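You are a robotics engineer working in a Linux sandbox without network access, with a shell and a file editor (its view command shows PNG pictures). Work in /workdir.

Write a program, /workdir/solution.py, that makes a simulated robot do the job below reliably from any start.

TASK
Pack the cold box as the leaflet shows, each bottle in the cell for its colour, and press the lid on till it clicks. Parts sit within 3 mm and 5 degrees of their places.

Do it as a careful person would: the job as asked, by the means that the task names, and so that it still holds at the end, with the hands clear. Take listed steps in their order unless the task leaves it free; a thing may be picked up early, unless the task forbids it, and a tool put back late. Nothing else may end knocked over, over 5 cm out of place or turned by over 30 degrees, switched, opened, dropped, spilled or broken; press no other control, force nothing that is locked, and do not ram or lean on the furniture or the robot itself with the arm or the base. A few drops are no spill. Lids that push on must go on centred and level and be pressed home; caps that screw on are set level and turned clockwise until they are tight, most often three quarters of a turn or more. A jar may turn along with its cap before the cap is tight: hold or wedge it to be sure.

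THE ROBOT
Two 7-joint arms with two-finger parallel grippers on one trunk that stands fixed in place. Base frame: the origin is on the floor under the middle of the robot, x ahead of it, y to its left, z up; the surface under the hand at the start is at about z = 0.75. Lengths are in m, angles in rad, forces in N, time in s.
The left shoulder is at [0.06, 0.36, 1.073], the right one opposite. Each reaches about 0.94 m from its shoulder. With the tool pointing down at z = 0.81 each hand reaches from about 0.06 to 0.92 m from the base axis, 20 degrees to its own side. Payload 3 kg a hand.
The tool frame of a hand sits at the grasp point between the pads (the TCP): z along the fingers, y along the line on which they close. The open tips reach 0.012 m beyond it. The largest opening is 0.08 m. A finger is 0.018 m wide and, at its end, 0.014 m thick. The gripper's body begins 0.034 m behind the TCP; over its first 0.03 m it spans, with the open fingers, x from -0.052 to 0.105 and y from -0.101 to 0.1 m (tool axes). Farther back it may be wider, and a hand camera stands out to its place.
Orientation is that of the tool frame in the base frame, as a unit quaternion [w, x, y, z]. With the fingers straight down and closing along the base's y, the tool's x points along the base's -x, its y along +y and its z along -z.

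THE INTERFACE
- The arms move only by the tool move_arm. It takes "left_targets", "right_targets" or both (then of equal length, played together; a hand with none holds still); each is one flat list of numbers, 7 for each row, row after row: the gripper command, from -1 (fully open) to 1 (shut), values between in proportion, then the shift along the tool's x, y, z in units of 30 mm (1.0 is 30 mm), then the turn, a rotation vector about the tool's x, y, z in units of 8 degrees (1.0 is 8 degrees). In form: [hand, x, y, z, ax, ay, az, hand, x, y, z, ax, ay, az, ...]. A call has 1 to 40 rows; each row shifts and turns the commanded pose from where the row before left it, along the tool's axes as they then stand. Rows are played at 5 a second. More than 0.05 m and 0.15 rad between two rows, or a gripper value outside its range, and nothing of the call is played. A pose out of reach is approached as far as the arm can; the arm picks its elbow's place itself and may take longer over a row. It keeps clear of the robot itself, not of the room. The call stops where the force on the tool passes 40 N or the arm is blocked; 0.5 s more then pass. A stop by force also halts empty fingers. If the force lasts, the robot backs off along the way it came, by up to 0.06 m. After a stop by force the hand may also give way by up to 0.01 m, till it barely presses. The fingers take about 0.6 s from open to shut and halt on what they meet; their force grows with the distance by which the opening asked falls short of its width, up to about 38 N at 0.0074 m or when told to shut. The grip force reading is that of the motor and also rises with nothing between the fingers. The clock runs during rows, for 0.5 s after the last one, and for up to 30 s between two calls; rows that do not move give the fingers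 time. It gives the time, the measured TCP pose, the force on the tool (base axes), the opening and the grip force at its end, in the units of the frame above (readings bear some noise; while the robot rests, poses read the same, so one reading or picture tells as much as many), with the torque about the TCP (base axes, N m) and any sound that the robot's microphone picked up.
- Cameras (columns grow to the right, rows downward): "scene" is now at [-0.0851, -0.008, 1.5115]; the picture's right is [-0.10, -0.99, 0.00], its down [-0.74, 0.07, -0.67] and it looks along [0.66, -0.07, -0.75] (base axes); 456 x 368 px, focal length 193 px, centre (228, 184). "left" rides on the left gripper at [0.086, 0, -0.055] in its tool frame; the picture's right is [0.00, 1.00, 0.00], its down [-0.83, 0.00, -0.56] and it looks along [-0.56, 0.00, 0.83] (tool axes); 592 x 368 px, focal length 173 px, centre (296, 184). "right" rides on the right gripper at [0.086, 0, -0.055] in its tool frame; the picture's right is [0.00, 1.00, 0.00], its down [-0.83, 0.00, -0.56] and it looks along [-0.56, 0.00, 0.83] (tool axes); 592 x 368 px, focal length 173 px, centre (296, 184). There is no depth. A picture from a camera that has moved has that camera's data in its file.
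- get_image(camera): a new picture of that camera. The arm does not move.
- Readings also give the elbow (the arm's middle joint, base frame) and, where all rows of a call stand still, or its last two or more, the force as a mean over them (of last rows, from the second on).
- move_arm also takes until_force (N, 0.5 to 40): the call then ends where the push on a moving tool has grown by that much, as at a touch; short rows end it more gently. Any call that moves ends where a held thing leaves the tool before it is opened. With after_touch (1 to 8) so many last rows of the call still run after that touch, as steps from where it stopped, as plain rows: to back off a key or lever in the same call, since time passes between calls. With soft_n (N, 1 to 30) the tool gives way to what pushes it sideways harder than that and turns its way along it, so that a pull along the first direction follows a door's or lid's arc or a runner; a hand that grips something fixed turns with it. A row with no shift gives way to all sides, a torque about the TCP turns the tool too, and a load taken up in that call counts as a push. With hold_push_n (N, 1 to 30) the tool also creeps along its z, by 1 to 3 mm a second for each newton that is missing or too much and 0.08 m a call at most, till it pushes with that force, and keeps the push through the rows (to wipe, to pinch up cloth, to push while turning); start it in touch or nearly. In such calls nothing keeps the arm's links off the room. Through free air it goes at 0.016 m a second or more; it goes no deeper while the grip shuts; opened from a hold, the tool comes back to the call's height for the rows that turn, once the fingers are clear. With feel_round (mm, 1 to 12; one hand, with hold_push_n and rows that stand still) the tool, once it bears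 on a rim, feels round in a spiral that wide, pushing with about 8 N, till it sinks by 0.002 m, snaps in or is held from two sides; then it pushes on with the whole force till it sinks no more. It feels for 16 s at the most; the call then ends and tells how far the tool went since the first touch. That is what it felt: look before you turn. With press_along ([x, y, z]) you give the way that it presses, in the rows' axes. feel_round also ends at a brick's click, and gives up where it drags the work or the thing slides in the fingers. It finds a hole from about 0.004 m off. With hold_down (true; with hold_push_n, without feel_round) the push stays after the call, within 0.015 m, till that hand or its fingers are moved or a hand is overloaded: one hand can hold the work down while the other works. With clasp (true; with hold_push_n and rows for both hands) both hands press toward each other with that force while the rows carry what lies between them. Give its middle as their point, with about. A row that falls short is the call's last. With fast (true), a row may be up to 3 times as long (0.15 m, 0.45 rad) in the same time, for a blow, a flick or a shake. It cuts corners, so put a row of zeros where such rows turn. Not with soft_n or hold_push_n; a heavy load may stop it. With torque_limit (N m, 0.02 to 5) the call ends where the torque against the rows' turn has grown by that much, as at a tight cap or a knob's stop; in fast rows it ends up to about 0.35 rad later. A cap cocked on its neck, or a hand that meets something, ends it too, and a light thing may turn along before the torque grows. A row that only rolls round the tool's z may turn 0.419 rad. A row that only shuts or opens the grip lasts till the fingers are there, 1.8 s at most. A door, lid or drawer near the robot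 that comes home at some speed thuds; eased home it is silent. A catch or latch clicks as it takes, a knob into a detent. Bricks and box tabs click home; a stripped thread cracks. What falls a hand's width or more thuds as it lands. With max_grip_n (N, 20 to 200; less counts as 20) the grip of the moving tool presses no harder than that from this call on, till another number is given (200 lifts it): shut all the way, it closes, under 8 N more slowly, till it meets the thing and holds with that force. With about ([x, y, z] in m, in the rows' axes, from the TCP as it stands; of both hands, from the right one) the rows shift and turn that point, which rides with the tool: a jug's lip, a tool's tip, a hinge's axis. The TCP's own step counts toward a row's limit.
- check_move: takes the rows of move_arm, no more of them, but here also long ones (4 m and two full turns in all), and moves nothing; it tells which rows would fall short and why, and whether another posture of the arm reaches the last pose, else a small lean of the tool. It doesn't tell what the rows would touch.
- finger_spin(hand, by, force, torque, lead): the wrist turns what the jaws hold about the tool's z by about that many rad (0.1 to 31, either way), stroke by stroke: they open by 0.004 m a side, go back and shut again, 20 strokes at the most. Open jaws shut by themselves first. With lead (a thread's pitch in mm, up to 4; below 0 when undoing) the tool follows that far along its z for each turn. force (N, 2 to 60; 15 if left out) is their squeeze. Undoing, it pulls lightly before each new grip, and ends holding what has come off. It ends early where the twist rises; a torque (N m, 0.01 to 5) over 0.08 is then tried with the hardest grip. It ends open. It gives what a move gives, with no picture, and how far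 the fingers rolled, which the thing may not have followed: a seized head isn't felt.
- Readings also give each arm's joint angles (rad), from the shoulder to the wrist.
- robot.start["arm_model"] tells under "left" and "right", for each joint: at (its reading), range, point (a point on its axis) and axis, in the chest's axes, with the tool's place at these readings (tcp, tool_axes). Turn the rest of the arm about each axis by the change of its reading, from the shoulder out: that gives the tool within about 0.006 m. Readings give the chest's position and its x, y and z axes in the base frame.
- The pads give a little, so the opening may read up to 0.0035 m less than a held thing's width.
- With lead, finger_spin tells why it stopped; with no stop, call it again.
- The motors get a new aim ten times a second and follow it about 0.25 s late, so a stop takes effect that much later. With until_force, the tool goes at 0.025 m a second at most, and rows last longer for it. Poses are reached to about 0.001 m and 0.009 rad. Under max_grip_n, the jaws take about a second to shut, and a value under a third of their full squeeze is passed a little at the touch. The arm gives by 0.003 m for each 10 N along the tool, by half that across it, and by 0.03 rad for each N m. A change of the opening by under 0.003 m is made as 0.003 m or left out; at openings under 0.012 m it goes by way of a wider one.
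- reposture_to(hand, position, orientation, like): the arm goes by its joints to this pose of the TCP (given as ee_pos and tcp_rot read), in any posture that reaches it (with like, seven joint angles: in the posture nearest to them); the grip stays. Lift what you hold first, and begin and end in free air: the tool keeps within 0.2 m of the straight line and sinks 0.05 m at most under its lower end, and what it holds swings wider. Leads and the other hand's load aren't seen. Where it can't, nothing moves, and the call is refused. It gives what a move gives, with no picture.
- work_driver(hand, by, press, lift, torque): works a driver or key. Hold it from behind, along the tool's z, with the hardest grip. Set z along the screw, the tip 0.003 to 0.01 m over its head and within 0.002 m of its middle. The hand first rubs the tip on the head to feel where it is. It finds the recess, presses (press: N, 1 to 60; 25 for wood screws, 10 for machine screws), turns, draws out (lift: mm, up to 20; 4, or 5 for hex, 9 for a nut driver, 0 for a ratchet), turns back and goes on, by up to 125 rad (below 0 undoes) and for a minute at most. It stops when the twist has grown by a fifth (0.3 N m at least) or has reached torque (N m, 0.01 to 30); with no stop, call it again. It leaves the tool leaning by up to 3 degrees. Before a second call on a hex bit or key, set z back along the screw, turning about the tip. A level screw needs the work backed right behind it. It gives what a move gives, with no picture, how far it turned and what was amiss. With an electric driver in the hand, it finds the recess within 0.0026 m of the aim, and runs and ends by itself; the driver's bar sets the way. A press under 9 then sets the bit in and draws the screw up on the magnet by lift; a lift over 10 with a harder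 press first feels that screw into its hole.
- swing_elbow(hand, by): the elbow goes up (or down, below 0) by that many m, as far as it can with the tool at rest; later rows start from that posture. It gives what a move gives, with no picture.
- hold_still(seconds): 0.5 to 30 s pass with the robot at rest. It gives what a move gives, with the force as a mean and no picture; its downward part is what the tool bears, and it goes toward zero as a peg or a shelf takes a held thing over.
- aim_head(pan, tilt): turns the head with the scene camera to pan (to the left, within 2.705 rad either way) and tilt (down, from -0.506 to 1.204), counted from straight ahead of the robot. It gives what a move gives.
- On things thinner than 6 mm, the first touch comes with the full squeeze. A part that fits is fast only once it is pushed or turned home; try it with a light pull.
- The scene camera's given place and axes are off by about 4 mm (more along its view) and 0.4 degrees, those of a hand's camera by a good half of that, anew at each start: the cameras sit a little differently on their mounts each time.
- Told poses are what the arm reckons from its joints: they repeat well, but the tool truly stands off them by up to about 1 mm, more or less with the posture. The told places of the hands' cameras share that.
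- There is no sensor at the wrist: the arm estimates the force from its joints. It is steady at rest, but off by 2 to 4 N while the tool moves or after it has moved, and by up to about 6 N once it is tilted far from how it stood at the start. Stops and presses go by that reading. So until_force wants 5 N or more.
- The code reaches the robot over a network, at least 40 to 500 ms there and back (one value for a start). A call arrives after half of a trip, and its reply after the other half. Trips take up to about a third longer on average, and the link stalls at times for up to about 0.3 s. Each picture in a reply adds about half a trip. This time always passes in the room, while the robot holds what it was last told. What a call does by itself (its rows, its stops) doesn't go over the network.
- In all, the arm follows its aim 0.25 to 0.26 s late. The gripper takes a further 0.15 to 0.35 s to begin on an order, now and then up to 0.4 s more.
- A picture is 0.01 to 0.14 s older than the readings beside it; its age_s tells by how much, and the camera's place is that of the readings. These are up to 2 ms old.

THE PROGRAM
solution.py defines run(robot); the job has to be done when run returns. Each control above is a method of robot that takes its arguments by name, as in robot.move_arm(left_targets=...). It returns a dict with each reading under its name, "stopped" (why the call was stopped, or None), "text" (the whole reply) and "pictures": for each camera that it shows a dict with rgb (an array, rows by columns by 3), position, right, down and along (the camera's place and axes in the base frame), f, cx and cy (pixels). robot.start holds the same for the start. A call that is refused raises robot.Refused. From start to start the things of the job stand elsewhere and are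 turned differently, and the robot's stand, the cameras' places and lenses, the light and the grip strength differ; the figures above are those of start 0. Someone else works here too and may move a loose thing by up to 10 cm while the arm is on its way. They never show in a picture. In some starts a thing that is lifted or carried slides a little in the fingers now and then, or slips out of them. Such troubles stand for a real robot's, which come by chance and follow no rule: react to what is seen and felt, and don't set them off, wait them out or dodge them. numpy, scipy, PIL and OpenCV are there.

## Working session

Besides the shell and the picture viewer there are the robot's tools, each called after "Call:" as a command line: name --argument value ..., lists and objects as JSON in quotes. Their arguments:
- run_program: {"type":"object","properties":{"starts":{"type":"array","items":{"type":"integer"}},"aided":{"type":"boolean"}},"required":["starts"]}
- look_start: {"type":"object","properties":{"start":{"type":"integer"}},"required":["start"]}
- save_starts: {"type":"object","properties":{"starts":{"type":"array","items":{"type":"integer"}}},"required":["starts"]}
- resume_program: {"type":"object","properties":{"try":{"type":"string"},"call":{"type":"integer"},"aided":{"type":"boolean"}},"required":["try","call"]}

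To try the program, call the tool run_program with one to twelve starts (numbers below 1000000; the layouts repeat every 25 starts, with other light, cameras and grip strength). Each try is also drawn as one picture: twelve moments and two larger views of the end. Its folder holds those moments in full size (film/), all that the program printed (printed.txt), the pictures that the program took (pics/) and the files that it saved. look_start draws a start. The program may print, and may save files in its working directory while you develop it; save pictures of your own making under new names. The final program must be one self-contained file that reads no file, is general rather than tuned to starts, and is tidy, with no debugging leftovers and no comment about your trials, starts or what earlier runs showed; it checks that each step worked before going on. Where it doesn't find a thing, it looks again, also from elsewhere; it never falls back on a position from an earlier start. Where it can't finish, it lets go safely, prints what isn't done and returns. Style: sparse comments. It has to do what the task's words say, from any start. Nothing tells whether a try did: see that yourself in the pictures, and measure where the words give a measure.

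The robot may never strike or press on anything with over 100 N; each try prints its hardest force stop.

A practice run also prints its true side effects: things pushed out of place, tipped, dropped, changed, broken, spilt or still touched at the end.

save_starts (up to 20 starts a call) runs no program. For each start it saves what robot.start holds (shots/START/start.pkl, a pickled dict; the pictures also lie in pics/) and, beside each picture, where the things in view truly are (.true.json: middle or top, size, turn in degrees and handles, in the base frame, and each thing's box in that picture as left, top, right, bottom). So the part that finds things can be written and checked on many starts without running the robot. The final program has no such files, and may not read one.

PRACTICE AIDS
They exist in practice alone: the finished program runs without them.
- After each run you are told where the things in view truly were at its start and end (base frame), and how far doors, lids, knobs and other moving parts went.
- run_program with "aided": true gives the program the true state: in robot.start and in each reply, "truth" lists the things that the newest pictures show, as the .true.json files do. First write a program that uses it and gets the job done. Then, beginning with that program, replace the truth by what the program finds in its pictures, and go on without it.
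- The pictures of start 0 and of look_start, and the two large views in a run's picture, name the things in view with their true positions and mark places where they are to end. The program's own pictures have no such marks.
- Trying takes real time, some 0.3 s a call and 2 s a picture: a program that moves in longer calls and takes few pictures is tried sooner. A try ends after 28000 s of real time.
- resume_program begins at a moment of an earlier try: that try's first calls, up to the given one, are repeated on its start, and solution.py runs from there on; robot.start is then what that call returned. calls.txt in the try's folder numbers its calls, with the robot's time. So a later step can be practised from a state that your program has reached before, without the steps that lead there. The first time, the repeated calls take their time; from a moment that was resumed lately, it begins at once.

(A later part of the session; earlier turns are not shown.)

```bash
cd /workdir; sed -n 1640,2149p solution.py
```

```text
                return

    def seek_lid(self):
        for sights in LID_SIGHTS:
            views = self.look_round(sights)
            self.things = self.others(*self.loose('lid'))
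            fit = find_lid(self.board, views, self.things)
            if fit and fit.match > 0.6:
                self.things.append(Thing('lid', fit.at))
                return


# ---------------------------------------------------------------- handling

class Fitting:
    """How a part goes in: the heights over its place where it gets tight, how far to sway it there
    (along, across and round), and the height under which it can't fall over any more."""

    def __init__(self, spots, sway, guided):
        self.spots, self.sway, self.guided = spots, np.array(sway), guided


FITTINGS = {'long divider': Fitting((0.044, 0.0385), (0.0013, 0.0012, 0.02), 0.037),
            'short divider': Fitting((0.068, 0.055, 0.028), (0.0013, 0.0007, 0), 0.023),
            'ice pack': Fitting((0.067, 0.043), (0.0012, 0.0012, 0), 0.02),
            'logger': Fitting((0.044,), (0.0012, 0.0012, 0), 0.02),
            'bottle': Fitting((0.066,), (0.0012, 0.0012, 0), 0.015),
            'lid': Fitting((0.018, 0.010), (0.002, 0.002, 0), 0.0065)}
CLICK_FORCE = 35
OVER_CAPS = 0.058  # the height over its seat at which the lid clears the packed bottles


def descent(T, depth, step):
    return [raised(T, -d) for d in np.linspace(0, depth, int(np.ceil(depth / step)) + 1)[1:]]


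def threading(start, end, spots, sway, gently=0.008):
    """Legs of offsets (x, y, z, yaw) that lead a part down to its place, swaying it at the tight spots."""
    def straight(high, low, step):
        return [(0, 0, h, 0) for h in np.linspace(high, low, int(np.ceil(max(0, high - low) / step)) + 1)[1:]]

    legs = []
    for spot in (s for s in spots if start > s > end):
        depths = np.linspace(-0.0008, 0.005, 31)
        sizes = np.interp(depths, (0, 0.0012, 0.004, 0.005), (0, 1, 1, 0))[:, None]
        waves = sizes * sway * np.sin(2 * np.pi * np.arange(len(depths))[:, None] / (13, 7.5, 10))
        legs += [straight(start, spot + 0.001, 0.003), list(np.insert(waves, 2, spot - depths, axis=1))]
        start = spot - depths[-1]
    slow = min(start, end + gently)
    return legs + [straight(start, slow, 0.004) + straight(slow, end, 0.0016)]


def clearly_better(fit, than):
    return fit.merit > than.merit + 0.08 * than.count + 3


def is_squashed(arm):
    """The foam lid gives in the fingers, and can't be measured till it has its shape again."""
    return arm.load.kind == 'lid' and arm.opening < arm.grips.width - 0.002


class Handler(Bench):
    """Picks things up, carries them and puts them down."""

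    def side_view(self, arm, thing, slant):
        headings = yaw_of(thing.at) + np.array([0.5, -0.5]) * np.pi
        heading = headings[np.cos(headings - arm.bearing(thing.middle())).argmax()]
        return self.look(arm, thing.middle(), 0.17 if 'divider' in thing.kind else 0.22, heading, slant)

    def refit(self, thing, views):
        """Measures a resting thing anew; it has to be about where it was thought to be."""
        others = self.others(thing)
        if thing.kind == 'bottle':
            fit, far = (fit_bottle(thing.at, self.board, views, others, spread) for spread in (0.002, 0.008))
        else:
            spread = (0.003, 0.003, 0.001, 0.01, 0.01, 0.02) if thing.kind == 'lid' else (0.002, 0.0015, 0.0007, 0.02, 0.01, 0.012)
            fit, far = (Fit(thing.shape, thing.at, k * np.array(spread), views, others) for k in (1, 4))
        fit = far if clearly_better(far, fit) else fit
        if fit.matches[-1] < 0.55 or shows_colour(views[-1], thing, fit.at, others) < 0.4:
            raise Trouble(f'the {thing.name} is not where it was')
        thing.at = fit.at

    def pick(self, plan):
        arm, thing, grips = plan.arm, plan.thing, plan.grips
        self.get_ready(arm)
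        if arm.is_contorted():
            self.park(arm)
        arm.width = grips.width + 2 * grips.gape
        loaded = np.vstack([hand_points(grips.width), carry(inv(plan.style), thing.shape.hull)])
        if not find_route(arm, raised(plan.grasp(), 0.05), raised(plan.target @ plan.style, 0.085), loaded, self.others(thing)):
            arm.shunned += [plan.grasp(), plan.target @ plan.style]
            raise Trouble(f'no free way for the {thing.name}')
        views = [] if isinstance(thing.shape, Round) else self.side_view(arm, thing, 0.7)
        for _ in range(2):
            before = plan.grasp()
            self.travel(arm, raised(before, HOVER))
            self.refit(thing, views + [self.snap(arm)])
            plan.face(before)
            grasp = plan.grasp()
            if np.linalg.norm(grasp[:3, 3] - before[:3, 3]) < 0.01:
                break
        grasp = roomiest(grasp, hand_points(arm.width), self.things)
        if clearance([grasp], hand_points(arm.width), self.things) < -0.001:
            arm.shunned.append(grasp)
            raise Trouble(f'no room for the fingers at the {thing.name}')
        arm.move(raised(grasp, HOVER - 0.008))
        arm.feel(descent(arm.aim, HOVER - 0.008, 0.005), 2)
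        if arm.short_of(grasp, 0.005):
            arm.shunned.append(grasp)
            arm.move(raised(arm.at, HOVER))
            raise Trouble(f'the fingers did not get down to the {thing.name}')
        thing.at = thing.at @ plan.spin
        arm.jaws(0)
        local = inv(thing.at) @ arm.at
        arm.hold = plan.hold = inv(pose(local[:3, 3] * (1, 0, 1), tool_axes(0, np.arctan2(local[0, 2], -local[2, 2]))))
        arm.load, arm.grips, arm.origin = thing, grips, thing.at
        if not grips.holds(arm.opening):
            raise Trouble(f'the fingers missed the {thing.name}')
        stopped = arm.play([raised(arm.aim, h) for h in (0.005, 0.015, 0.03, 0.05)])
        if stopped or not grips.holds(arm.opening):
            raise Trouble(f'the {thing.name} did not come up')

    def scoop(self, plan):
        """Takes up a fallen ice pack."""
        arm, pack = plan.arm, plan.thing
        self.get_ready(arm)
        arm.width = plan.width
        views = self.side_view(arm, pack, 0.7)
        self.travel(arm, plan.approach()[0])
        self.refit(pack, views + [self.snap(arm)])
        way = plan.approach()
        arm.move(way[0])
        arm.feel(way, 2)
        if arm.short_of(way[-1], 0.004):
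            arm.shunned.append(way[-1])
            arm.move(way[0])
            raise Trouble('the fingers did not get round the edge of the ice pack')
        arm.jaws(0)
        arm.load, arm.grips, arm.origin = pack, plan.grips, plan.target
        arm.hold = plan.hold = inv(plan.style)
        stopped = arm.move(raised(arm.aim, 0.03 + 0.06 * plan.attack), step=0.004)
        if stopped or not plan.grips.holds(arm.opening):
            raise Trouble('the ice pack did not come up')

    def gauge(self, plan):
        """Measures how the load sits in the fingers. Returns the view."""
        arm, thing, grips = plan.arm, plan.thing, plan.grips
        if not grips.holds(arm.opening):
            raise Trouble(f'the {thing.name} has left the fingers')
        view = self.snap(arm)
        if is_squashed(arm):
            return view
        fit, far = (Fit(thing.shape, view.tool @ plan.hold, (shift, 0.0007, shift, 0.005, pitch, 0.005),
                        [view], self.others(thing), jitter=0, pivot=inv(plan.hold)[:3, 3])
                    for shift, pitch in (grips.settling, (0.004, 0.08) if any(grips.settling) else (0, 0)))
        if clearly_better(far, fit) and far.match > 0.5:
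            fit, plan.hold = far, inv(view.tool) @ far.at
        arm.hold = inv(view.tool) @ fit.at if fit.match > 0.5 else plan.hold
        thing.at = view.tool @ arm.hold
        return view

    def refit_box(self, views):
        """Measures the box as this posture of the arm sees it."""
        spread = (0.0015, 0.0015, 0.001, 0.003, 0.003, 0.005)
        fit = Fit(self.box.shape, self.board.at, spread, views, self.others(self.box), jitter=0)
        if fit.match > 0.5 and fit.count > 80:
            self.box.at = fit.at

    def let_go(self, arm, at, room=LET_GO):
        thing = arm.load
        arm.jaws(max(0.012, arm.grips.width + 2 * room))
        arm.load, thing.at = None, at
        arm.play([raised(arm.aim, h) for h in (0.006, 0.015, 0.03, HOVER)])

    def free_places(self, thing):
        """Places on the board where the thing may be stood, the near and roomy ones first."""
        yaws = [0] if thing.kind == 'bottle' else np.arange(12) * np.pi / 12
        around = self.others(thing, self.board)
        if thing.kind in HOLDER_SIZE:
            holders = [self.place_of(x, y, 0, yaw) for kind, x, y, yaw in HOLDERS if kind == thing.kind]
            return [T for T in holders if gap(carry(T, thing.shape.hull), around) > 0.002]
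        places, corners = [], thing.shape.hull.max(0) * [(1, 1, 0), (1, -1, 0), (-1, 1, 0), (-1, -1, 0)]
        for (x, y), yaw in itertools.product(patch(-0.35, 0.35, -0.16, 0.05, 0.035), yaws):
            T = self.place_of(x, y, 0, yaw)
            points = carry(T, thing.shape.hull)
            room = min(gap(points, around), 4 * gap(points[points[:, 2] < T[2, 3] + 0.001] + 0.012 * UP, [self.board]) - 0.005)
            if room > 0.012 and np.sum(support(self.board, carry(T, corners)) == 0) > 1:
                places.append((np.linalg.norm(T[:3, 3] - thing.at[:3, 3]) - 20 * min(room, 0.035), T))
        return [T for _, T in sorted(places, key=lambda p: p[0])]

    def resting_place(self, arm):
        """Where the load can be put by: a bottle on a free place, anything else where it came from."""
        if arm.load.kind == 'bottle':
            others, points = self.others(arm.load), hand_points(WIDE)
            for spot in self.free_places(arm.load)[:20]:
                places = spot @ np.array(arm.grips.spins)
                costs = arm.effort(places @ inv(arm.hold))
                for k in np.argsort(costs)[:np.isfinite(costs).sum()]:
                    tool = places[k] @ inv(arm.hold)
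                    if clearance([tool], points, others) > 0.004 and self.route(arm, raised(tool, 0.03)):
                        return places[k]
        return arm.origin

    def set_down(self, arm, place):
        """Lowers the load onto a place or into a holder till it touches, and lets go."""
        kind, tool = arm.load.kind, place @ inv(arm.hold)
        spots = HOLDER_SIZE[kind][2:] if kind in HOLDER_SIZE else ()
        self.travel(arm, raised(tool, 0.03))
        for attempt, sway in enumerate((0.0012, -0.0024, 0.004) if spots else (0, 0)):
            for leg in threading(0.03, -0.008, spots, np.array([sway, sway, 0]), gently=0.016):
                if arm.feel([shifted(tool, step[:3]) for step in leg], 2 * attempt):
                    break
            height = arm.at[2, 3] - tool[2, 3]
            if height < (0.02 if kind == 'lid' else 0.009):
                return self.let_go(arm, place, 0.006)
            arm.move(raised(tool, max(0.03, height + 0.01)))
        raise Trouble(f'something is in the way of the {arm.load.name}')

    def free_hand(self, arm):
        """After a mishap: puts the load back where it came from, or opens the empty fingers."""
        arm.rest()
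        if arm.grips.holds(arm.opening):
            self.set_down(arm, self.resting_place(arm))
        else:
            arm.move(raised(arm.aim, 0.02), until_force=10)
            self.let_go(arm, arm.origin, arm.grips.gape)

    def insert(self, plan, cell):
        """Puts the load into its cell, given in the box frame."""
        arm, thing, fitting = plan.arm, plan.thing, FITTINGS[plan.thing.kind]
        is_lid, aside = thing.kind == 'lid', 0.0
        if 'divider' in thing.kind:  # one that had hung by an end is aimed away from that end
            aside = np.clip(0.01 * (inv(self.box.at @ cell) @ arm.origin)[0, 2], -0.001, 0.001)

        def tool(x, y, height, yaw=0.0):
            return self.box.at @ cell @ flat(x + aside, y, height, yaw) @ inv(arm.hold)

        def measure():
            view = self.gauge(plan)
            if not is_lid:
                self.refit_box([view])

        def offset():
            return inv(self.box.at @ cell) @ arm.at @ arm.hold

        top, end = fitting.spots[0] + 0.006, plan.drop or -0.002
        spots = () if thing.kind == 'bottle' else fitting.spots
        self.travel(arm, tool(0, 0, OVER_CAPS if is_lid else top + 0.008))
        for height in np.arange(OVER_CAPS, top, -0.004)[1:]:
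            if is_squashed(arm):
                arm.move(tool(0, 0, height))
        measure()
        for attempt, wider in enumerate((1, -1.3, 1.8, -2.4, 3, -1)):
            arm.move(tool(0, 0, top))
            measure()
            arm.move(tool(0, 0, top))
            for leg in threading(top, end, spots, (np.sign(wider) if is_lid else wider) * fitting.sway):
                if arm.feel([tool(*step) for step in leg], attempt // 2):
                    break
            if not plan.grips.holds(arm.opening):
                break
            height = offset()[2, 3]
            if is_lid:
                self.gauge(plan)
                slope = offset()[2, 0]
                if height < fitting.guided and abs(slope) < 0.012 and self.press_home(arm):
                    break
                aside += 0.002 * np.clip(slope / 0.012, -1, 1)
            elif height < (fitting.guided if attempt > 1 or 'divider' in thing.kind else plan.drop + 0.004):
                break
            else:
                spots = (height + 0.001, *(s for s in fitting.spots if s < height - 0.005))
                top = height + 0.006
        else:
            arm.move(tool(0, 0, OVER_CAPS if is_lid else fitting.spots[0] + 0.02))
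            raise Trouble(f'the {thing.name} does not go in')
        self.let_go(arm, self.box.at @ cell)

    def press_home(self, arm):
        """Presses down firmly, and tells whether it clicked."""
        arm.heard = ''
        arm.play(descent(arm.aim, 0.03, 0.001), until_force=CLICK_FORCE)
        return 'snap' in arm.heard or 'click' in arm.heard

    def inspect(self, plan):
        """How far the highest end of a part that was put in stands over its place."""
        arm, thing = plan.arm, plan.thing
        views = [self.snap(arm)]
        if 'divider' in thing.kind or thing.kind == 'lid':
            views += self.side_view(arm, thing, 0.5 if 'divider' in thing.kind else 1.0)
        fit = Fit(thing.shape, thing.at, (0.001, 0.001, 0.008, 0.02, 0.04, 0.01), views, self.others(thing))
        if 'divider' in thing.kind and fit.match < 0.8:
            hung = [thing.at @ pose((0, 0, 0.022), turn([0, slope, 0])) for slope in (0, 0.28, -0.28)]
            other = best_fit(thing.shape, hung, (0.003, 0.002, 0.004, 0.04, 0.03, 0.015), views, self.others(thing))
            fit = other if clearly_better(other, fit) and other.match > fit.match else fit
        if fit.match < 0.4:
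            raise Trouble(f'the {thing.name} is not seen in its place')
        ends = np.array([(s * thing.shape.hull[:, 0].max(), 0, 0) for s in (1, -1)])
        return (carry(inv(thing.at) @ fit.at, ends)[:, 2] - 2 * np.hypot(fit.doubt[2], ends[0, 0] * fit.doubt[4])).max(), fit.at

    def push_down(self, plan, force):
        """Presses on a part in its place with shut fingertips."""
        arm, thing = plan.arm, plan.thing
        tips = pose((plan.style[0, 3], 0.006, thing.shape.height + 0.012), plan.style[:3, :3])
        arm.width = 0
        self.travel(arm, raised(thing.at @ tips, 0.04))
        arm.play(descent(arm.aim, 0.044 + 0.0004 * force, 0.0015), until_force=force)
        arm.move(raised(arm.at, 0.04))


# ---------------------------------------------------------------- the job

STEPS = ([('long divider', flat(0, 0, FLOOR))]
         + [('short divider', flat(side * SLOT_X, 0, FLOOR, np.pi / 2)) for side in (-1, 1)]
         + [('ice pack', flat(side * POCKET_X, 0, FLOOR, np.pi / 2)) for side in (-1, 1)]
         + [('logger', flat(*HOLE, FLOOR))])
LAST_STEP = ('lid', flat(0, 0, SHOULDER))
TRIES = 10


class Packer(Handler):
    """Takes the leaflet's steps in turn, and tries again where one goes wrong."""

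    def __init__(self, robot):
        super().__init__(robot)
        self.to_do = [*STEPS, ('bottles', None), LAST_STEP]

    def easiest(self, things, targets, grips=None):
        plan = None
        for thing in things if targets else []:
            plan = plan_carry(thing, targets, self.arms, self.things, plan.cost if plan else np.inf, grips) or plan
        return plan

    def stopover(self, things, target, grips=None):
        """A plan that brings one of the things to a free place from which it can go on to the target."""
        plans = []
        for thing in things:
            stops, others = [], self.others(thing)
            for T in self.free_places(thing):
                crowded = any(np.linalg.norm(untwist(inv(S) @ T) * (1, 1, 1, 0, 0, 0.15)) < 0.07 for S, _ in stops)
                if not crowded and len(stops) < (10 if thing.kind == 'bottle' else 40):
                    there = Thing(thing.kind, T)
                    onward = plan_carry(there, [(target, 0)], self.arms, others + [there])
                    stops.append((T, onward.cost + 2 * np.linalg.norm(T[:3, 3] - thing.at[:3, 3]) if onward else np.inf))
            plans.append(self.easiest([thing], [stop for stop in stops if stop[1] < np.inf], grips))
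        return min(filter(None, plans), key=lambda p: p.cost, default=None)

    def bring_within_reach(self, name, target):
        """Rearranges things until there is a good grip that takes such a part to the target; returns that plan."""
        for _ in range(6):
            things = self.loose(name)
            things = [t for t in things if support(self.board, t.middle()) == FLOOR] or things
            if not things:
                raise Trouble(f'the {name} is not in sight')
            plan = self.easiest(things, [(target, 0)])
            if plan and (plan.cost < 2.5 or plan.thing.restood or name in HOLDER_SIZE and tilt_of(plan.thing.at) < 0.2):
                break
            move = self.stopover([t for t in things if not t.restood or not plan], target)
            if plan and not (move and move.cost < plan.cost + 1.5):
                break
            if move is None and name == 'lid':
                self.draw_nearer(things[0])
                continue
            if move is None and name == 'ice pack':
                scoops = (plan_scoop(pack, self.free_places(pack), self.arms, self.things) for pack in things)
                move = next(filter(None, scoops), None)
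            if move is None and 'bottle' in name:
                move = self.stopover(things, target, BY_THE_BODY)
            move = move or self.clear_neighbour(things)
            if move is None:
                break
            self.restand(move)
        if plan is None:
            raise Trouble(f'no grip on the {name}')
        return plan

    def restand(self, plan):
        if isinstance(plan, Scoop):
            self.scoop(plan)
        else:
            self.pick(plan)
        self.travel(plan.arm, raised(plan.target, 0.04) @ inv(plan.arm.hold))
        self.gauge(plan)
        self.set_down(plan.arm, plan.target)
        plan.thing.restood = True

    def clear_neighbour(self, things):
        """A plan that takes a bottle away from beside one of the things."""
        def distance(bottle):
            return min(np.linalg.norm(bottle.middle() - thing.middle()) for thing in things)

        for bottle in sorted((b for b in self.loose('bottle') if b not in things and distance(b) < 0.13), key=distance):
            places = [T for T in self.free_places(bottle) if distance(Thing('bottle', T)) > 0.13]
            plan = self.easiest([bottle], [(T, 0) for T in places[:24:3]])
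            if plan:
                return plan
        return None

    def draw_nearer(self, lid):
        """Slides a lid that lies out of reach toward the robot, with the fingertips on its top."""
        arm = min(self.arms, key=lambda a: np.linalg.norm(lid.middle() - a.shoulder))
        self.get_ready(arm)
        arm.width = 0
        self.refit(lid, self.side_view(arm, lid, 0.7))
        spots = carry(lid.at, np.insert(patch(-0.09, 0.09, -0.04, 0.04), 2, LID_BODY, axis=1))
        touches = [pose(spot, tool_axes(arm.bearing(spot), lean)) @ pose((-0.009, 0, -0.012))
                   for spot in spots for lean in (0.3, 0.45, 0.6)]
        options = []
        for T, awkward in zip(touches, arm.solve(touches)[1]):
            if (awkward < np.inf and clearance([raised(T, 0.008)], hand_points(0), self.things) > 0.007
                    and clearance([T], PALM, self.things) > 0.008):
                options += [(cost + 0.01 * awkward, T, slide) for cost, slide in self.slides(lid, arm, T[:3, 3])]
        if not options:
            raise Trouble('the lid is out of reach')
        _, touch, slide = min(options, key=lambda o: o[0])
        self.travel(arm, raised(touch, 0.025))
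        arm.play(descent(arm.aim, 0.032, 0.002), until_force=6)
        arm.play([arm.aim] * 5 + arm.between(arm.aim, shifted(arm.aim, slide), 0.003), hold_push_n=9,
                 press_along=[float(v) for v in -arm.aim[2, :3]])
        arm.aim = arm.at
        arm.move(raised(arm.aim, 0.05))
        self.seek_lid()

    def slides(self, lid, arm, spot):
        """The shifts that a finger at this spot can give the lid without tipping it, each with its cost."""
        around, lever = self.others(lid, self.board), spot - lid.at[:3, 3]
        rim = carry(lid.at, lid.shape.hull[lid.shape.hull[:, 2] == 0])
        for aside in np.radians(np.arange(-75, 76, 15)):
            way = turn([0, 0, arm.bearing(spot) + aside]) @ (-1, 0, 0)
            bearing = (spot + 0.04 * way) * (1, 1, 0) + (0, 0, lid.at[2, 3] + 0.01)
            for length in (0.02, 0.04, 0.06) if gap(bearing[None], [lid]) < 0 else ():
                slide = length * way
                if gap(rim + slide, around) < 0.012 or support(self.board, np.array([bearing, lid.at[:3, 3] + 0.04 * way]) + slide).any():
                    break
                yield np.linalg.norm(lid.at[:3, 3] + slide - arm.shoulder) + 0.4 * abs(np.cross(lever, way)[2]), slide

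    def pack(self, name, cell):
        plan = self.bring_within_reach(name, self.box.at @ cell)
        cell = inv(self.box.at) @ plan.target
        if name == 'lid':
            self.get_ready(plan.arm)
            self.refit_box(self.side_view(plan.arm, self.box, 0.7))
        self.pick(plan)
        self.insert(plan, cell)
        for force in (CLICK_FORCE if name == 'lid' else 8, None):
            proud, seen_at = self.inspect(plan)
            if proud < (0.002 if 'divider' in name or name == 'lid' else 0.006):
                plan.thing.packed = True
                return
            if not force or proud > 0.02:
                break
            self.push_down(plan, force)
        plan.thing.at = seen_at
        raise Trouble(f'the {name} stands {1000 * proud:.0f} mm too high')

    def recover(self, name):
        """Frees the hands, and looks anew for what may lie elsewhere by now."""
        x, y, _ = carry(inv(self.board.at), min(self.arms, key=lambda arm: arm.parked).at[:3, 3])
        for arm in self.arms:
            if arm.load:
                self.free_hand(arm)
        names = [step for step, _ in self.to_do]
        if name in TINTS or 'bottle' in name:
            x, y = np.clip((x, y), (-0.2, -0.15), (0.45, 0.1))
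            views = self.look_round([(x, y, 0.28, heading, 0.45) for heading in (0.7, 1.57, 2.5)] + BOTTLE_SIGHTS)
            for kind in TINTS:
                self.seek_fallen(kind, names.count(kind), views)
            self.seek_bottles([step.split()[0] for step in names if 'bottle' in step], views)
        elif name == 'lid' and not any(lid.at[2, 3] > TABLE + RIB for lid in self.loose('lid')):
            self.seek_lid()

    def work(self):
        bottles = [(f'{colour} bottle', flat(column * CELL_X, row * CELL_Y, FLOOR)) for column, row, colour in self.survey()]
        self.to_do = [*STEPS, *bottles, LAST_STEP]
        failures = 0
        while self.to_do:
            name, cell = self.to_do[0]
            try:
                if failures:
                    self.recover(name)
                self.pack(name, cell)
                self.to_do, failures = self.to_do[1:], 0
            except Trouble as trouble:
                failures += 1
                if failures == TRIES:
                    raise
                print(f'Trying again: {trouble}.')

    def withdraw(self, arm):
        """Leaves the hand empty and clear of everything."""
        try:
            if arm.load:
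                self.free_hand(arm)
            if not arm.parked:
                self.park(arm)
        except (Trouble, self.robot.Refused):
            if arm.load and arm.feel(descent(arm.aim, 0.3, 0.005)):
                self.let_go(arm, arm.at @ arm.hold)
            arm.move(raised(arm.aim, 0.05), until_force=10)


def run(robot):
    packer = Packer(robot)
    try:
        packer.work()
        print('The box is packed and shut.')
    except (Trouble, robot.Refused) as trouble:
        print(f'Stopped: {trouble}. Not done: {", ".join(name for name, _ in packer.to_do)}.')
    for arm in sorted(packer.arms, key=lambda arm: arm.load is None):
        packer.withdraw(arm)
```

```bash
cd /workdir; ls runs | tail -15; ls runs/051_start15 runs/051_start15/film; cat runs/051_start15/printed.txt | tail -50; grep -n '#DEV' dev/p*.py
```

```text
048_start113
048_start114
049_start109
050_start109
051_start15
051_start16
051_start17
051_start18
051_start19
051_start20
051_start21
051_start22
051_start23
051_start24
053_start18
runs/051_start15:
calls.txt
film
film.png
joints.txt
log.txt
off.txt
pics
printed.txt
solution.py
v000.pkl
v001.pkl
v002.pkl
v003.pkl
v004.pkl
v005.pkl
v006.pkl
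v007.pkl
v008.pkl
v009.pkl
v010.pkl
v011.pkl
v012.pkl
v013.pkl
v014.pkl
v015.pkl
v016.pkl
v017.pkl
v018.pkl
v019.pkl
v020.pkl
v021.pkl
v022.pkl
v023.pkl
v024.pkl
v025.pkl
v026.pkl
v027.pkl
v028.pkl
v029.pkl
v030.pkl
v031.pkl
v032.pkl
v033.pkl
v034.pkl
v035.pkl
v036.pkl
v037.pkl
v038.pkl
v039.pkl
v040.pkl
v041.pkl
v042.pkl
v043.pkl
v044.pkl
v045.pkl
v046.pkl
v047.pkl
v048.pkl
v049.pkl
v050.pkl
v051.pkl
v052.pkl
v053.pkl
v054.pkl
v055.pkl
v056.pkl
v057.pkl
v058.pkl
v059.pkl
v060.pkl
v061.pkl
v062.pkl
v063.pkl
v064.pkl
v065.pkl
v066.pkl
v067.pkl
v068.pkl
v069.pkl
v070.pkl
v071.pkl
v072.pkl
v073.pkl
v074.pkl
v075.pkl
v076.pkl
v077.pkl
v078.pkl
v079.pkl
v080.pkl

runs/051_start15/film:
00_0s.png
01_23s.png
02_51s.png
03_94s.png
04_119s.png
05_154s.png
06_194s.png
07_252s.png
08_320s.png
09_453s.png
10_563s.png
11_688s.png
The box is packed and shut.
dev/p2_arm.py:156:                dev('hop', q * 10, self.joints * 10, self.at[:3, 3] * 1e3, np.degrees(np.arccos(np.clip(-R[2, 2], -1, 1))), self.reply['stopped'])  #DEV
dev/p2_arm.py:162:        dev('STRAIGHTENED', self.side, self.joints * 10)  #DEV
dev/p2_arm.py:208:            dev_off(self, way[-1], untwist(inv(way[-1]) @ self.at), way[0])  #DEV
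dev/p5_find.py:34:        dev('calib', height, fit.match, fit.x[2] * 1e3, fit.x[6:12] * 1e3)  #DEV
dev/p5_find.py:119:        dev('read', shifts[best] * 1e3, lead[best] * 10)  #DEV
dev/p5_find.py:218:        dev('bottle', colour, options[0][0], fit.match, carry(inv(board.at), bottle.middle()) * 1e3, np.degrees(tilt_of(fit.at)))  #DEV
dev/p5_find.py:236:            dev('   steady', unsteady * 1e3, fit.match, fit.merit, np.degrees(tilt_of(fit.at)))  #DEV
dev/p6_bench.py:47:        dev_joints(arm)  #DEV
dev/p6_bench.py:80:        dev_keep(view)  #DEV
dev/p6_bench.py:117:            dev('board', score, fit.match)  #DEV
dev/p6_bench.py:198:        if fit: dev('fallen', thing.name, fit.match, fit.count, carry(inv(self.board.at) @ fit.at, thing.shape.middle) * 1e3, (inv(self.board.at) @ fit.at)[:3, 2]); dev_pack(self, thing.kind.split()[-1])  #DEV
dev/p6_bench.py:212:                dev('still', kind, fit.match, fit.count)  #DEV
dev/p6_bench.py:224:                dev('lid', fit.match, carry(inv(self.board.at), fit.at[:3, 3]) * 1e3, np.degrees(yaw_of(inv(self.board.at) @ fit.at)))  #DEV
dev/p7_hand.py:66:        dev('refit', thing.name, np.array(fit.matches) * 100, fit.count, fit.moved * 1e3, fit.merit, far.merit, shows_colour(views[-1], thing, fit.at, others))  #DEV
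dev/p7_hand.py:97:        if arm.reply['stopped'] or arm.short_of(grasp, 0.002): dev('DESC', untwist(inv(grasp) @ arm.at) * 1e3, arm.force, arm.reply['stopped']); self.snap(arm)  #DEV
dev/p7_hand.py:106:        dev('shut', arm.opening * 1e3, arm.reply[arm.side + '_finger_force'], local[:3, 3] * 1e3)  #DEV
dev/p7_hand.py:125:        dev('under', untwist(inv(way[-1]) @ arm.at) * 1e3, arm.force); self.snap(arm); dev_pack(self)  #DEV
dev/p7_hand.py:131:        dev('shut', arm.opening * 1e3, arm.force); self.snap(arm); dev_pack(self)  #DEV
dev/p7_hand.py:135:        dev('up', arm.opening * 1e3, arm.force); self.snap(arm); dev_pack(self)  #DEV
dev/p7_hand.py:150:        dev('gauge', fit.match, fit.count, fit.moved * 1e3, fit.merit, 'far', far.merit, far.moved * 1e3, arm.opening * 1e3)  #DEV
dev/p7_hand.py:209:            dev('set', height * 1e3, arm.force)  #DEV
dev/p7_hand.py:219:            self.snap(arm); dev_tru(self, arm.load, inv(self.box.at) @ arm.at @ arm.hold)  #DEV
dev/p7_hand.py:253:            dev_tru(self, thing, cell)  #DEV
dev/p7_hand.py:261:            dev('down', offset()[:3, 3] * 1e3, arm.force, arm.reply['stopped'] is not None)  #DEV
dev/p7_hand.py:265:                dev('slope', slope * 1e3, offset()[:3, 3] * 1e3); dev_tru(self, thing, cell)  #DEV
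dev/p7_hand.py:272:                self.snap(arm); dev_tru(self, thing, cell)  #DEV
dev/p7_hand.py:284:        dev('press', arm.force, arm.heard)  #DEV
dev/p7_hand.py:297:            dev('hung', other.match, other.merit, fit.merit)  #DEV
dev/p7_hand.py:299:        dev('check', thing.name, fit.match, fit.count, fit.moved * 1e3, fit.doubt * 1e3, shows_colour(views[0], thing, fit.at, self.others(thing))); dev_tru(self, thing, inv(self.box.at) @ thing.at)  #DEV
dev/p8_job.py:69:            dev_scoop(plan, self)  #DEV
dev/p8_job.py:72:            dev_plan('STAGE', plan, self)  #DEV
dev/p8_job.py:108:        dev('DRAW', carry(inv(lid.at), touch[:3, 3]) * 1e3, np.degrees(np.arccos(-touch[2, 2])), slide @ self.board.at[:3, :3] * 1e3)  #DEV
dev/p8_job.py:111:        dev('touch', (arm.at[:3, 3] - touch[:3, 3]) * 1e3, arm.force)  #DEV
dev/p8_job.py:114:        dev('drawn', (arm.at[:3, 3] - touch[:3, 3]) * 1e3, arm.force); self.snap(arm)  #DEV
dev/p8_job.py:135:        dev_plan('PLAN', plan, self)  #DEV
dev/p8_job.py:180:                dev('TROUBLE', trouble)  #DEV
dev/p8_job.py:201:    robot.bench = packer  #DEV
dev/p8_job.py:205:        dev('DONE')  #DEV
dev/p8_job.py:208:        dev('FAILED', trouble)  #DEV
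```

View /workdir/runs/051_start15/film.png

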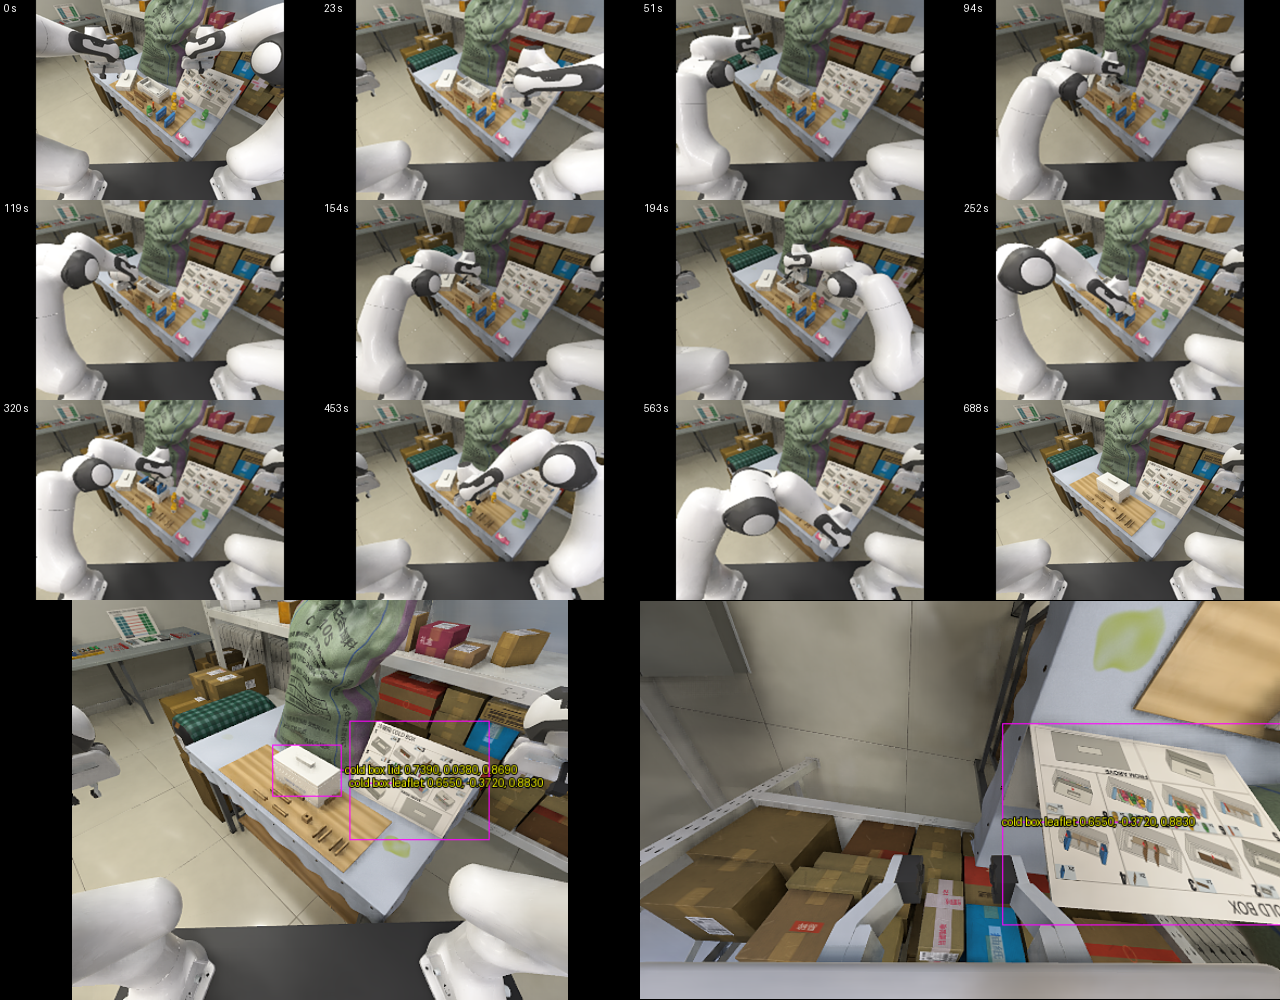

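```bash
cd /workdir; cat dev/devhead.py; cat dev/lab.py
```

```text
# ---- development only
import pickle as _pk, time as _tm
_kept = []
_robot = []
def _fmt(v):
    if isinstance(v, (float, np.floating)): return '%.3g' % v
    if isinstance(v, np.ndarray): return '[' + ' '.join('%.1f' % x if abs(x) < 1000 else '%.0f' % x for x in v.ravel()) + ']'
    return str(v)
def dev(*a):
    t = max([getattr(r, 'clock', 0) for r in _robot] + [0])
    with open('log.txt', 'a') as f: f.write('%5.1f #%d v%d ' % (t, _robot[0].n if _robot else 0, len(_kept) - 1) + ' '.join(_fmt(v) for v in a) + '\n')
def dev_keep(view):
    r = _robot[0].last_pic
    p = r['pictures'][view.camera.name]
    _pk.dump(dict(picture=p, name=view.camera.name, opening=view.opening, truth=r.get('truth'), mount=view.camera.mount, gains=view.camera.gains,
                  things=[(t.kind, t.at, t.colour, t.packed) for t in _robot[0].bench.things] if _robot[0].bench else []), open('v%03d.pkl' % len(_kept), 'wb'))
    _kept.append(1)
class Rec:
    def __init__(s, r): s.r = r; s.start = r.start; s.Refused = r.Refused; s.clock = 0; s.n = 0; s.bench = None; s.keys = set(); _robot.append(s)
    def __getattr__(s, k):
        f = getattr(s.r, k)
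        def g(**kw):
            try: out = f(**kw)
            except s.Refused as e: dev('REFUSED', k, str(e)[:400]); raise
            s.n += 1
            s.clock = out.get('clock', s.clock)
            if k == 'get_image': s.last_pic = out
            if out.get('stopped') and 'as much as was asked' not in out['stopped']: dev('STOP', out['stopped'][:200])
            if 'out of reach' in out.get('text', ''): dev('REACH', [l[l.find('row'):] if 'out of reach' in l else l[l.find('['):] for l in out['text'].split('\n') if 'out of reach' in l or (l.startswith(kw.get('hand') or list(kw)[0].split('_')[0]) and 'joint angles' in l)])
            for key in out:
                if key not in s.start and key not in s.keys and 'stopped in' not in key and 'mean force' not in key: s.keys.add(key); dev('KEY', key, str(out[key])[:200])
                if 'sound' in key or 'heard' in key: dev('SOUND', key, out[key])
            return out
        return g
def restore(b, run, k):
    import glob
    d = glob.glob('/workdir/runs/' + run)[0]
    for j in range(k + 1):
        p = _pk.load(open(d + '/v%03d.pkl' % j, 'rb'))
        for a in b.arms:
            if a.side == p['name']: a.camera.mount, a.camera.gains, a.camera.known = p['mount'], p['gains'], True
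    b.things = []
    for kind, at, c, packed in p['things']:
        t = Thing(kind, at, c); t.packed = packed; b.things.append(t)
        if kind in ('box', 'board', 'backdrop', 'leaflet'): setattr(b, kind, t)
    for a in b.arms:
        a.parked = a.side != p['name']
        if not a.parked: a.width = p['opening']
def tru(b, name, frame=None):
    T = _robot[0].last_pic.get('truth') or []
    T = T['things'] if isinstance(T, dict) else T
    for t in T:
        if name in t['name']: dev('TRUTH', t['name'], carry(inv(b.box.at if frame is None else frame), t['centre']) * 1e3, t['size'], t['yaw'], t['tilt'], t['foot_top_z'])
def dev_off(arm, goal, off, start):
    d = goal[:3, 3] - arm.shoulder; r = unit(d * (1, 1, 0)); F = np.array([r, np.cross(UP, r), UP]) @ goal[:3, :3]
    with open('off.txt', 'a') as f: f.write('%s %d %d %.3f %.3f ' % (arm.side[0], _robot[0].n, 1e3 * np.linalg.norm(goal[:3, 3] - start[:3, 3]), np.hypot(*d[:2]), goal[2, 3]) + ' '.join('%.2f' % (v * 1e3) for v in np.r_[F @ off[:3], F @ off[3:]]) + '\n')
def dev_tru(b, thing, cell):
    T = _robot[0].last_pic.get('truth') or []
    T = T['things'] if isinstance(T, dict) else T
    box = [t for t in T if t['name'] == 'cold box']
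    B = flat(*box[0]['centre'][:2], 0.759, np.radians(box[0]['yaw'])) if box else b.box.at
    c = [(carry(inv(B @ cell), t['centre']) - (0, 0, t['size'][2] / 2), t) for t in T if thing.kind.split()[0] in t['name'] and t['name'] != 'cold box']
    if c:
        p, t = min(c, key=lambda o: np.linalg.norm(o[0][:2]))
        dev('   true', p * 1e3, 'tilt', t['tilt'], 'span %.0f' % ((t['foot_top_z'][1] - t['foot_top_z'][0] - t['size'][2]) * 1e3), 'boxerr', untwist(inv(B) @ b.box.at) * 1e3)
def dev_pack(b, name='ice pack'):
    T = _robot[0].last_pic.get('truth') or []
    T = T['things'] if isinstance(T, dict) else T
    for t in T:
        if name in t['name'] and 'board' not in t['name'] and abs(t['foot_top_z'][0] - .775) + abs(t['foot_top_z'][1] - .861) > .004: dev('   pack', carry(inv(b.board.at), t['centre']) * 1e3, 'tilt', t['tilt'], 'z', (np.array(t['foot_top_z']) - .759) * 1e3)
def dev_scoop(p, b):
    L = inv(b.board.at) @ p.grasp(); P = inv(b.board.at) @ p.target
    dev('SCOOP', p.arm.side, 'cost', p.cost, 'attack', np.degrees(p.attack), 'style', p.style[:3, 3] * 1e3, p.style[:3, 2], 'tcp', L[:3, 3] * 1e3, 'z', L[:3, 2], 'to', carry(P, p.thing.shape.middle) * 1e3, 'putz', (P @ p.style)[:3, 2])
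def dev_plan(tag, plan, b):
    dev(tag, plan.thing.name, plan.arm.side, plan.style[:3, 3] * 1e3, 'lean', np.degrees(np.arctan2(plan.style[0, 2], -plan.style[2, 2])), 'skew', np.degrees(yaw_of(plan.spin)), 'drop', plan.drop, 'cost', plan.cost, 'from', carry(inv(b.board.at), plan.thing.at[:3, 3]) * 1e3, 'tilt', np.degrees(tilt_of(plan.thing.at)), 'to', carry(inv(b.board.at), plan.target[:3, 3]) * 1e3)
def dev_joints(arm):
    q = arm.solve([arm.at])[0][0]; a, b = arm.chain(np.array([q, arm.joints]))[2][:, 3]
    with open('joints.txt', 'a') as f: f.write('%s %d %.0f %.0f %s %s\n' % (arm.side[0], _robot[0].n, np.linalg.norm(a - b) * 1e3, np.degrees(tilt_of(arm.at @ pose(axes=DOWN))), _fmt(arm.joints), _fmt(q)))
_run = run
def run(robot):
    import traceback
    try:
        _run(Rec(robot))
    except SystemExit:
        pass
    except Exception:
        dev('CRASH', traceback.format_exc()[-700:])
"""dev: load the parts into one namespace"""
import glob,pickle,json,sys,time
for f in sorted(glob.glob('/workdir/dev/p[0-9]_*.py')): exec(compile(open(f).read(),f,'exec'))
from meas import tile
def truth(i):
    t={}
    for c in ['scene','right','left']:
        for x in json.load(open(f'/workdir/shots/{i%25}/pics/000_{c}.true.json'))['things']: t[(x['name'],tuple(x['centre']))]=x
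    return list(t.values())
def true_box(i):
    T=truth(i); b=[x for x in T if x['name']=='cold box']
    if b: return flat(*b[0]['centre'][:2],.759,np.radians(b[0]['yaw']))
    b=[x for x in T if x['name']=='long divider'][0]; return flat(*b['centre'][:2],.759,np.radians(b['yaw']))@pose((.03,.124,0))
def overlay(view,things,others=(),s=3,crop=True):
    im=cv2.resize(np.clip(view.rgb[...,::-1],0,255).astype(np.uint8),None,fx=s,fy=s,interpolation=cv2.INTER_CUBIC); allp=[]
    for t in things:
        _,px,_=visible_edges(view,view.eye,t.shape,t.at,[o for o in others if o is not t and o.kind!='backdrop']); allp.append(px)
        for a in px: cv2.circle(im,(int(a[0]*s),int(a[1]*s)),1,(0,0,255) if t.colour not in('pink','orange') else (255,255,0),-1)
    allp=np.vstack(allp) if allp else []
    if crop and len(allp):
        lo=np.maximum((allp.min(0)-12)*s,0).astype(int); hi=((allp.max(0)+12)*s).astype(int); im=im[lo[1]:hi[1],lo[0]:hi[0]]
    return im[::-1,::-1] if view.opening is not None else im

class FakeRobot:
    def __init__(s,i): s.start=pickle.load(open(f'/workdir/shots/{i}/start.pkl','rb'))
def true_things(i,T=None,B=None):
    B=true_box(i) if B is None else B; out=[Thing('box',B),Thing('board',B),Thing('backdrop',B)]
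    for x in (T or truth(i)):
        n=x['name']; c=np.array(x['centre']); y=np.radians(x.get('yaw',0)); t=np.radians(x.get('tilt',0))
        if 'bottle' in n:
            R=np.eye(3)
            if t>.1:
                d=yaw_of(B)+np.pi/2
                R=turn([0,0,d])@turn([0,t,0])
            out.append(Thing('bottle',pose(c-R[:,2]*.046,R),n.split()[0]))
        elif 'lid' in n: out.append(Thing('lid',flat(c[0],c[1],c[2]-.036,y)))
        elif 'leaflet' in n: out.append(Thing('leaflet',flat(c[0],c[1],.75,yaw_of(B))))
    for n,x,y,yaw in HOLDERS: out.append(Thing(n,B@flat(x,y,0,yaw)))
    return out

np.set_printoptions(suppress=True,linewidth=200)
def dev(*a):
    if VERB: print('   ',*[('%.3g'%v if isinstance(v,(float,np.floating)) else v.round(1) if isinstance(v,np.ndarray) else v) for v in a])
VERB=True
def load_run(run,ks=None,calibrated=False):
    d=glob.glob('/workdir/runs/'+run)[0]; cams={n:Camera(n) for n in('left','right','scene')}; V=[]
    for f in ([d+'/v%03d.pkl'%k for k in ks] if ks is not None else sorted(glob.glob(d+'/v*.pkl'))):
        p=pickle.load(open(f,'rb')); v=View(p['picture'],cams[p['name']],p['opening']); v.truth=p['truth']; V.append(v)
        v.things=[]
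        for k,at,c,pk in p['things']: t=Thing(k,at,c); t.packed=pk; v.things.append(t)
        if calibrated: v.camera.mount=p['mount']; v.camera.gains=p['gains']; v.camera.known=True
    return V
def bench(run,k,cls=None):
    v=load_run(run,[k],True)[0]; b=(cls or Packer)(FakeRobot(int(run.split('start')[1])%25)); b.things=v.things
    for t in b.things:
        if t.kind in('box','board','backdrop','leaflet'): setattr(b,t.kind,t)
    a=[a for a in b.arms if a.side==v.camera.name][0]; a.aim=a.at=v.tool; a.width=v.opening
    return b,a,v
def dev_plan(tag,p,b):
    print(tag,p.thing.name,p.arm.side,(p.style[:3,3]*1e3).round(),'lean %.0f cost %.1f'%(np.degrees(np.arctan2(p.style[0,2],-p.style[2,2])),p.cost),(carry(inv(b.board.at),p.target[:3,3])*1e3).round())
```

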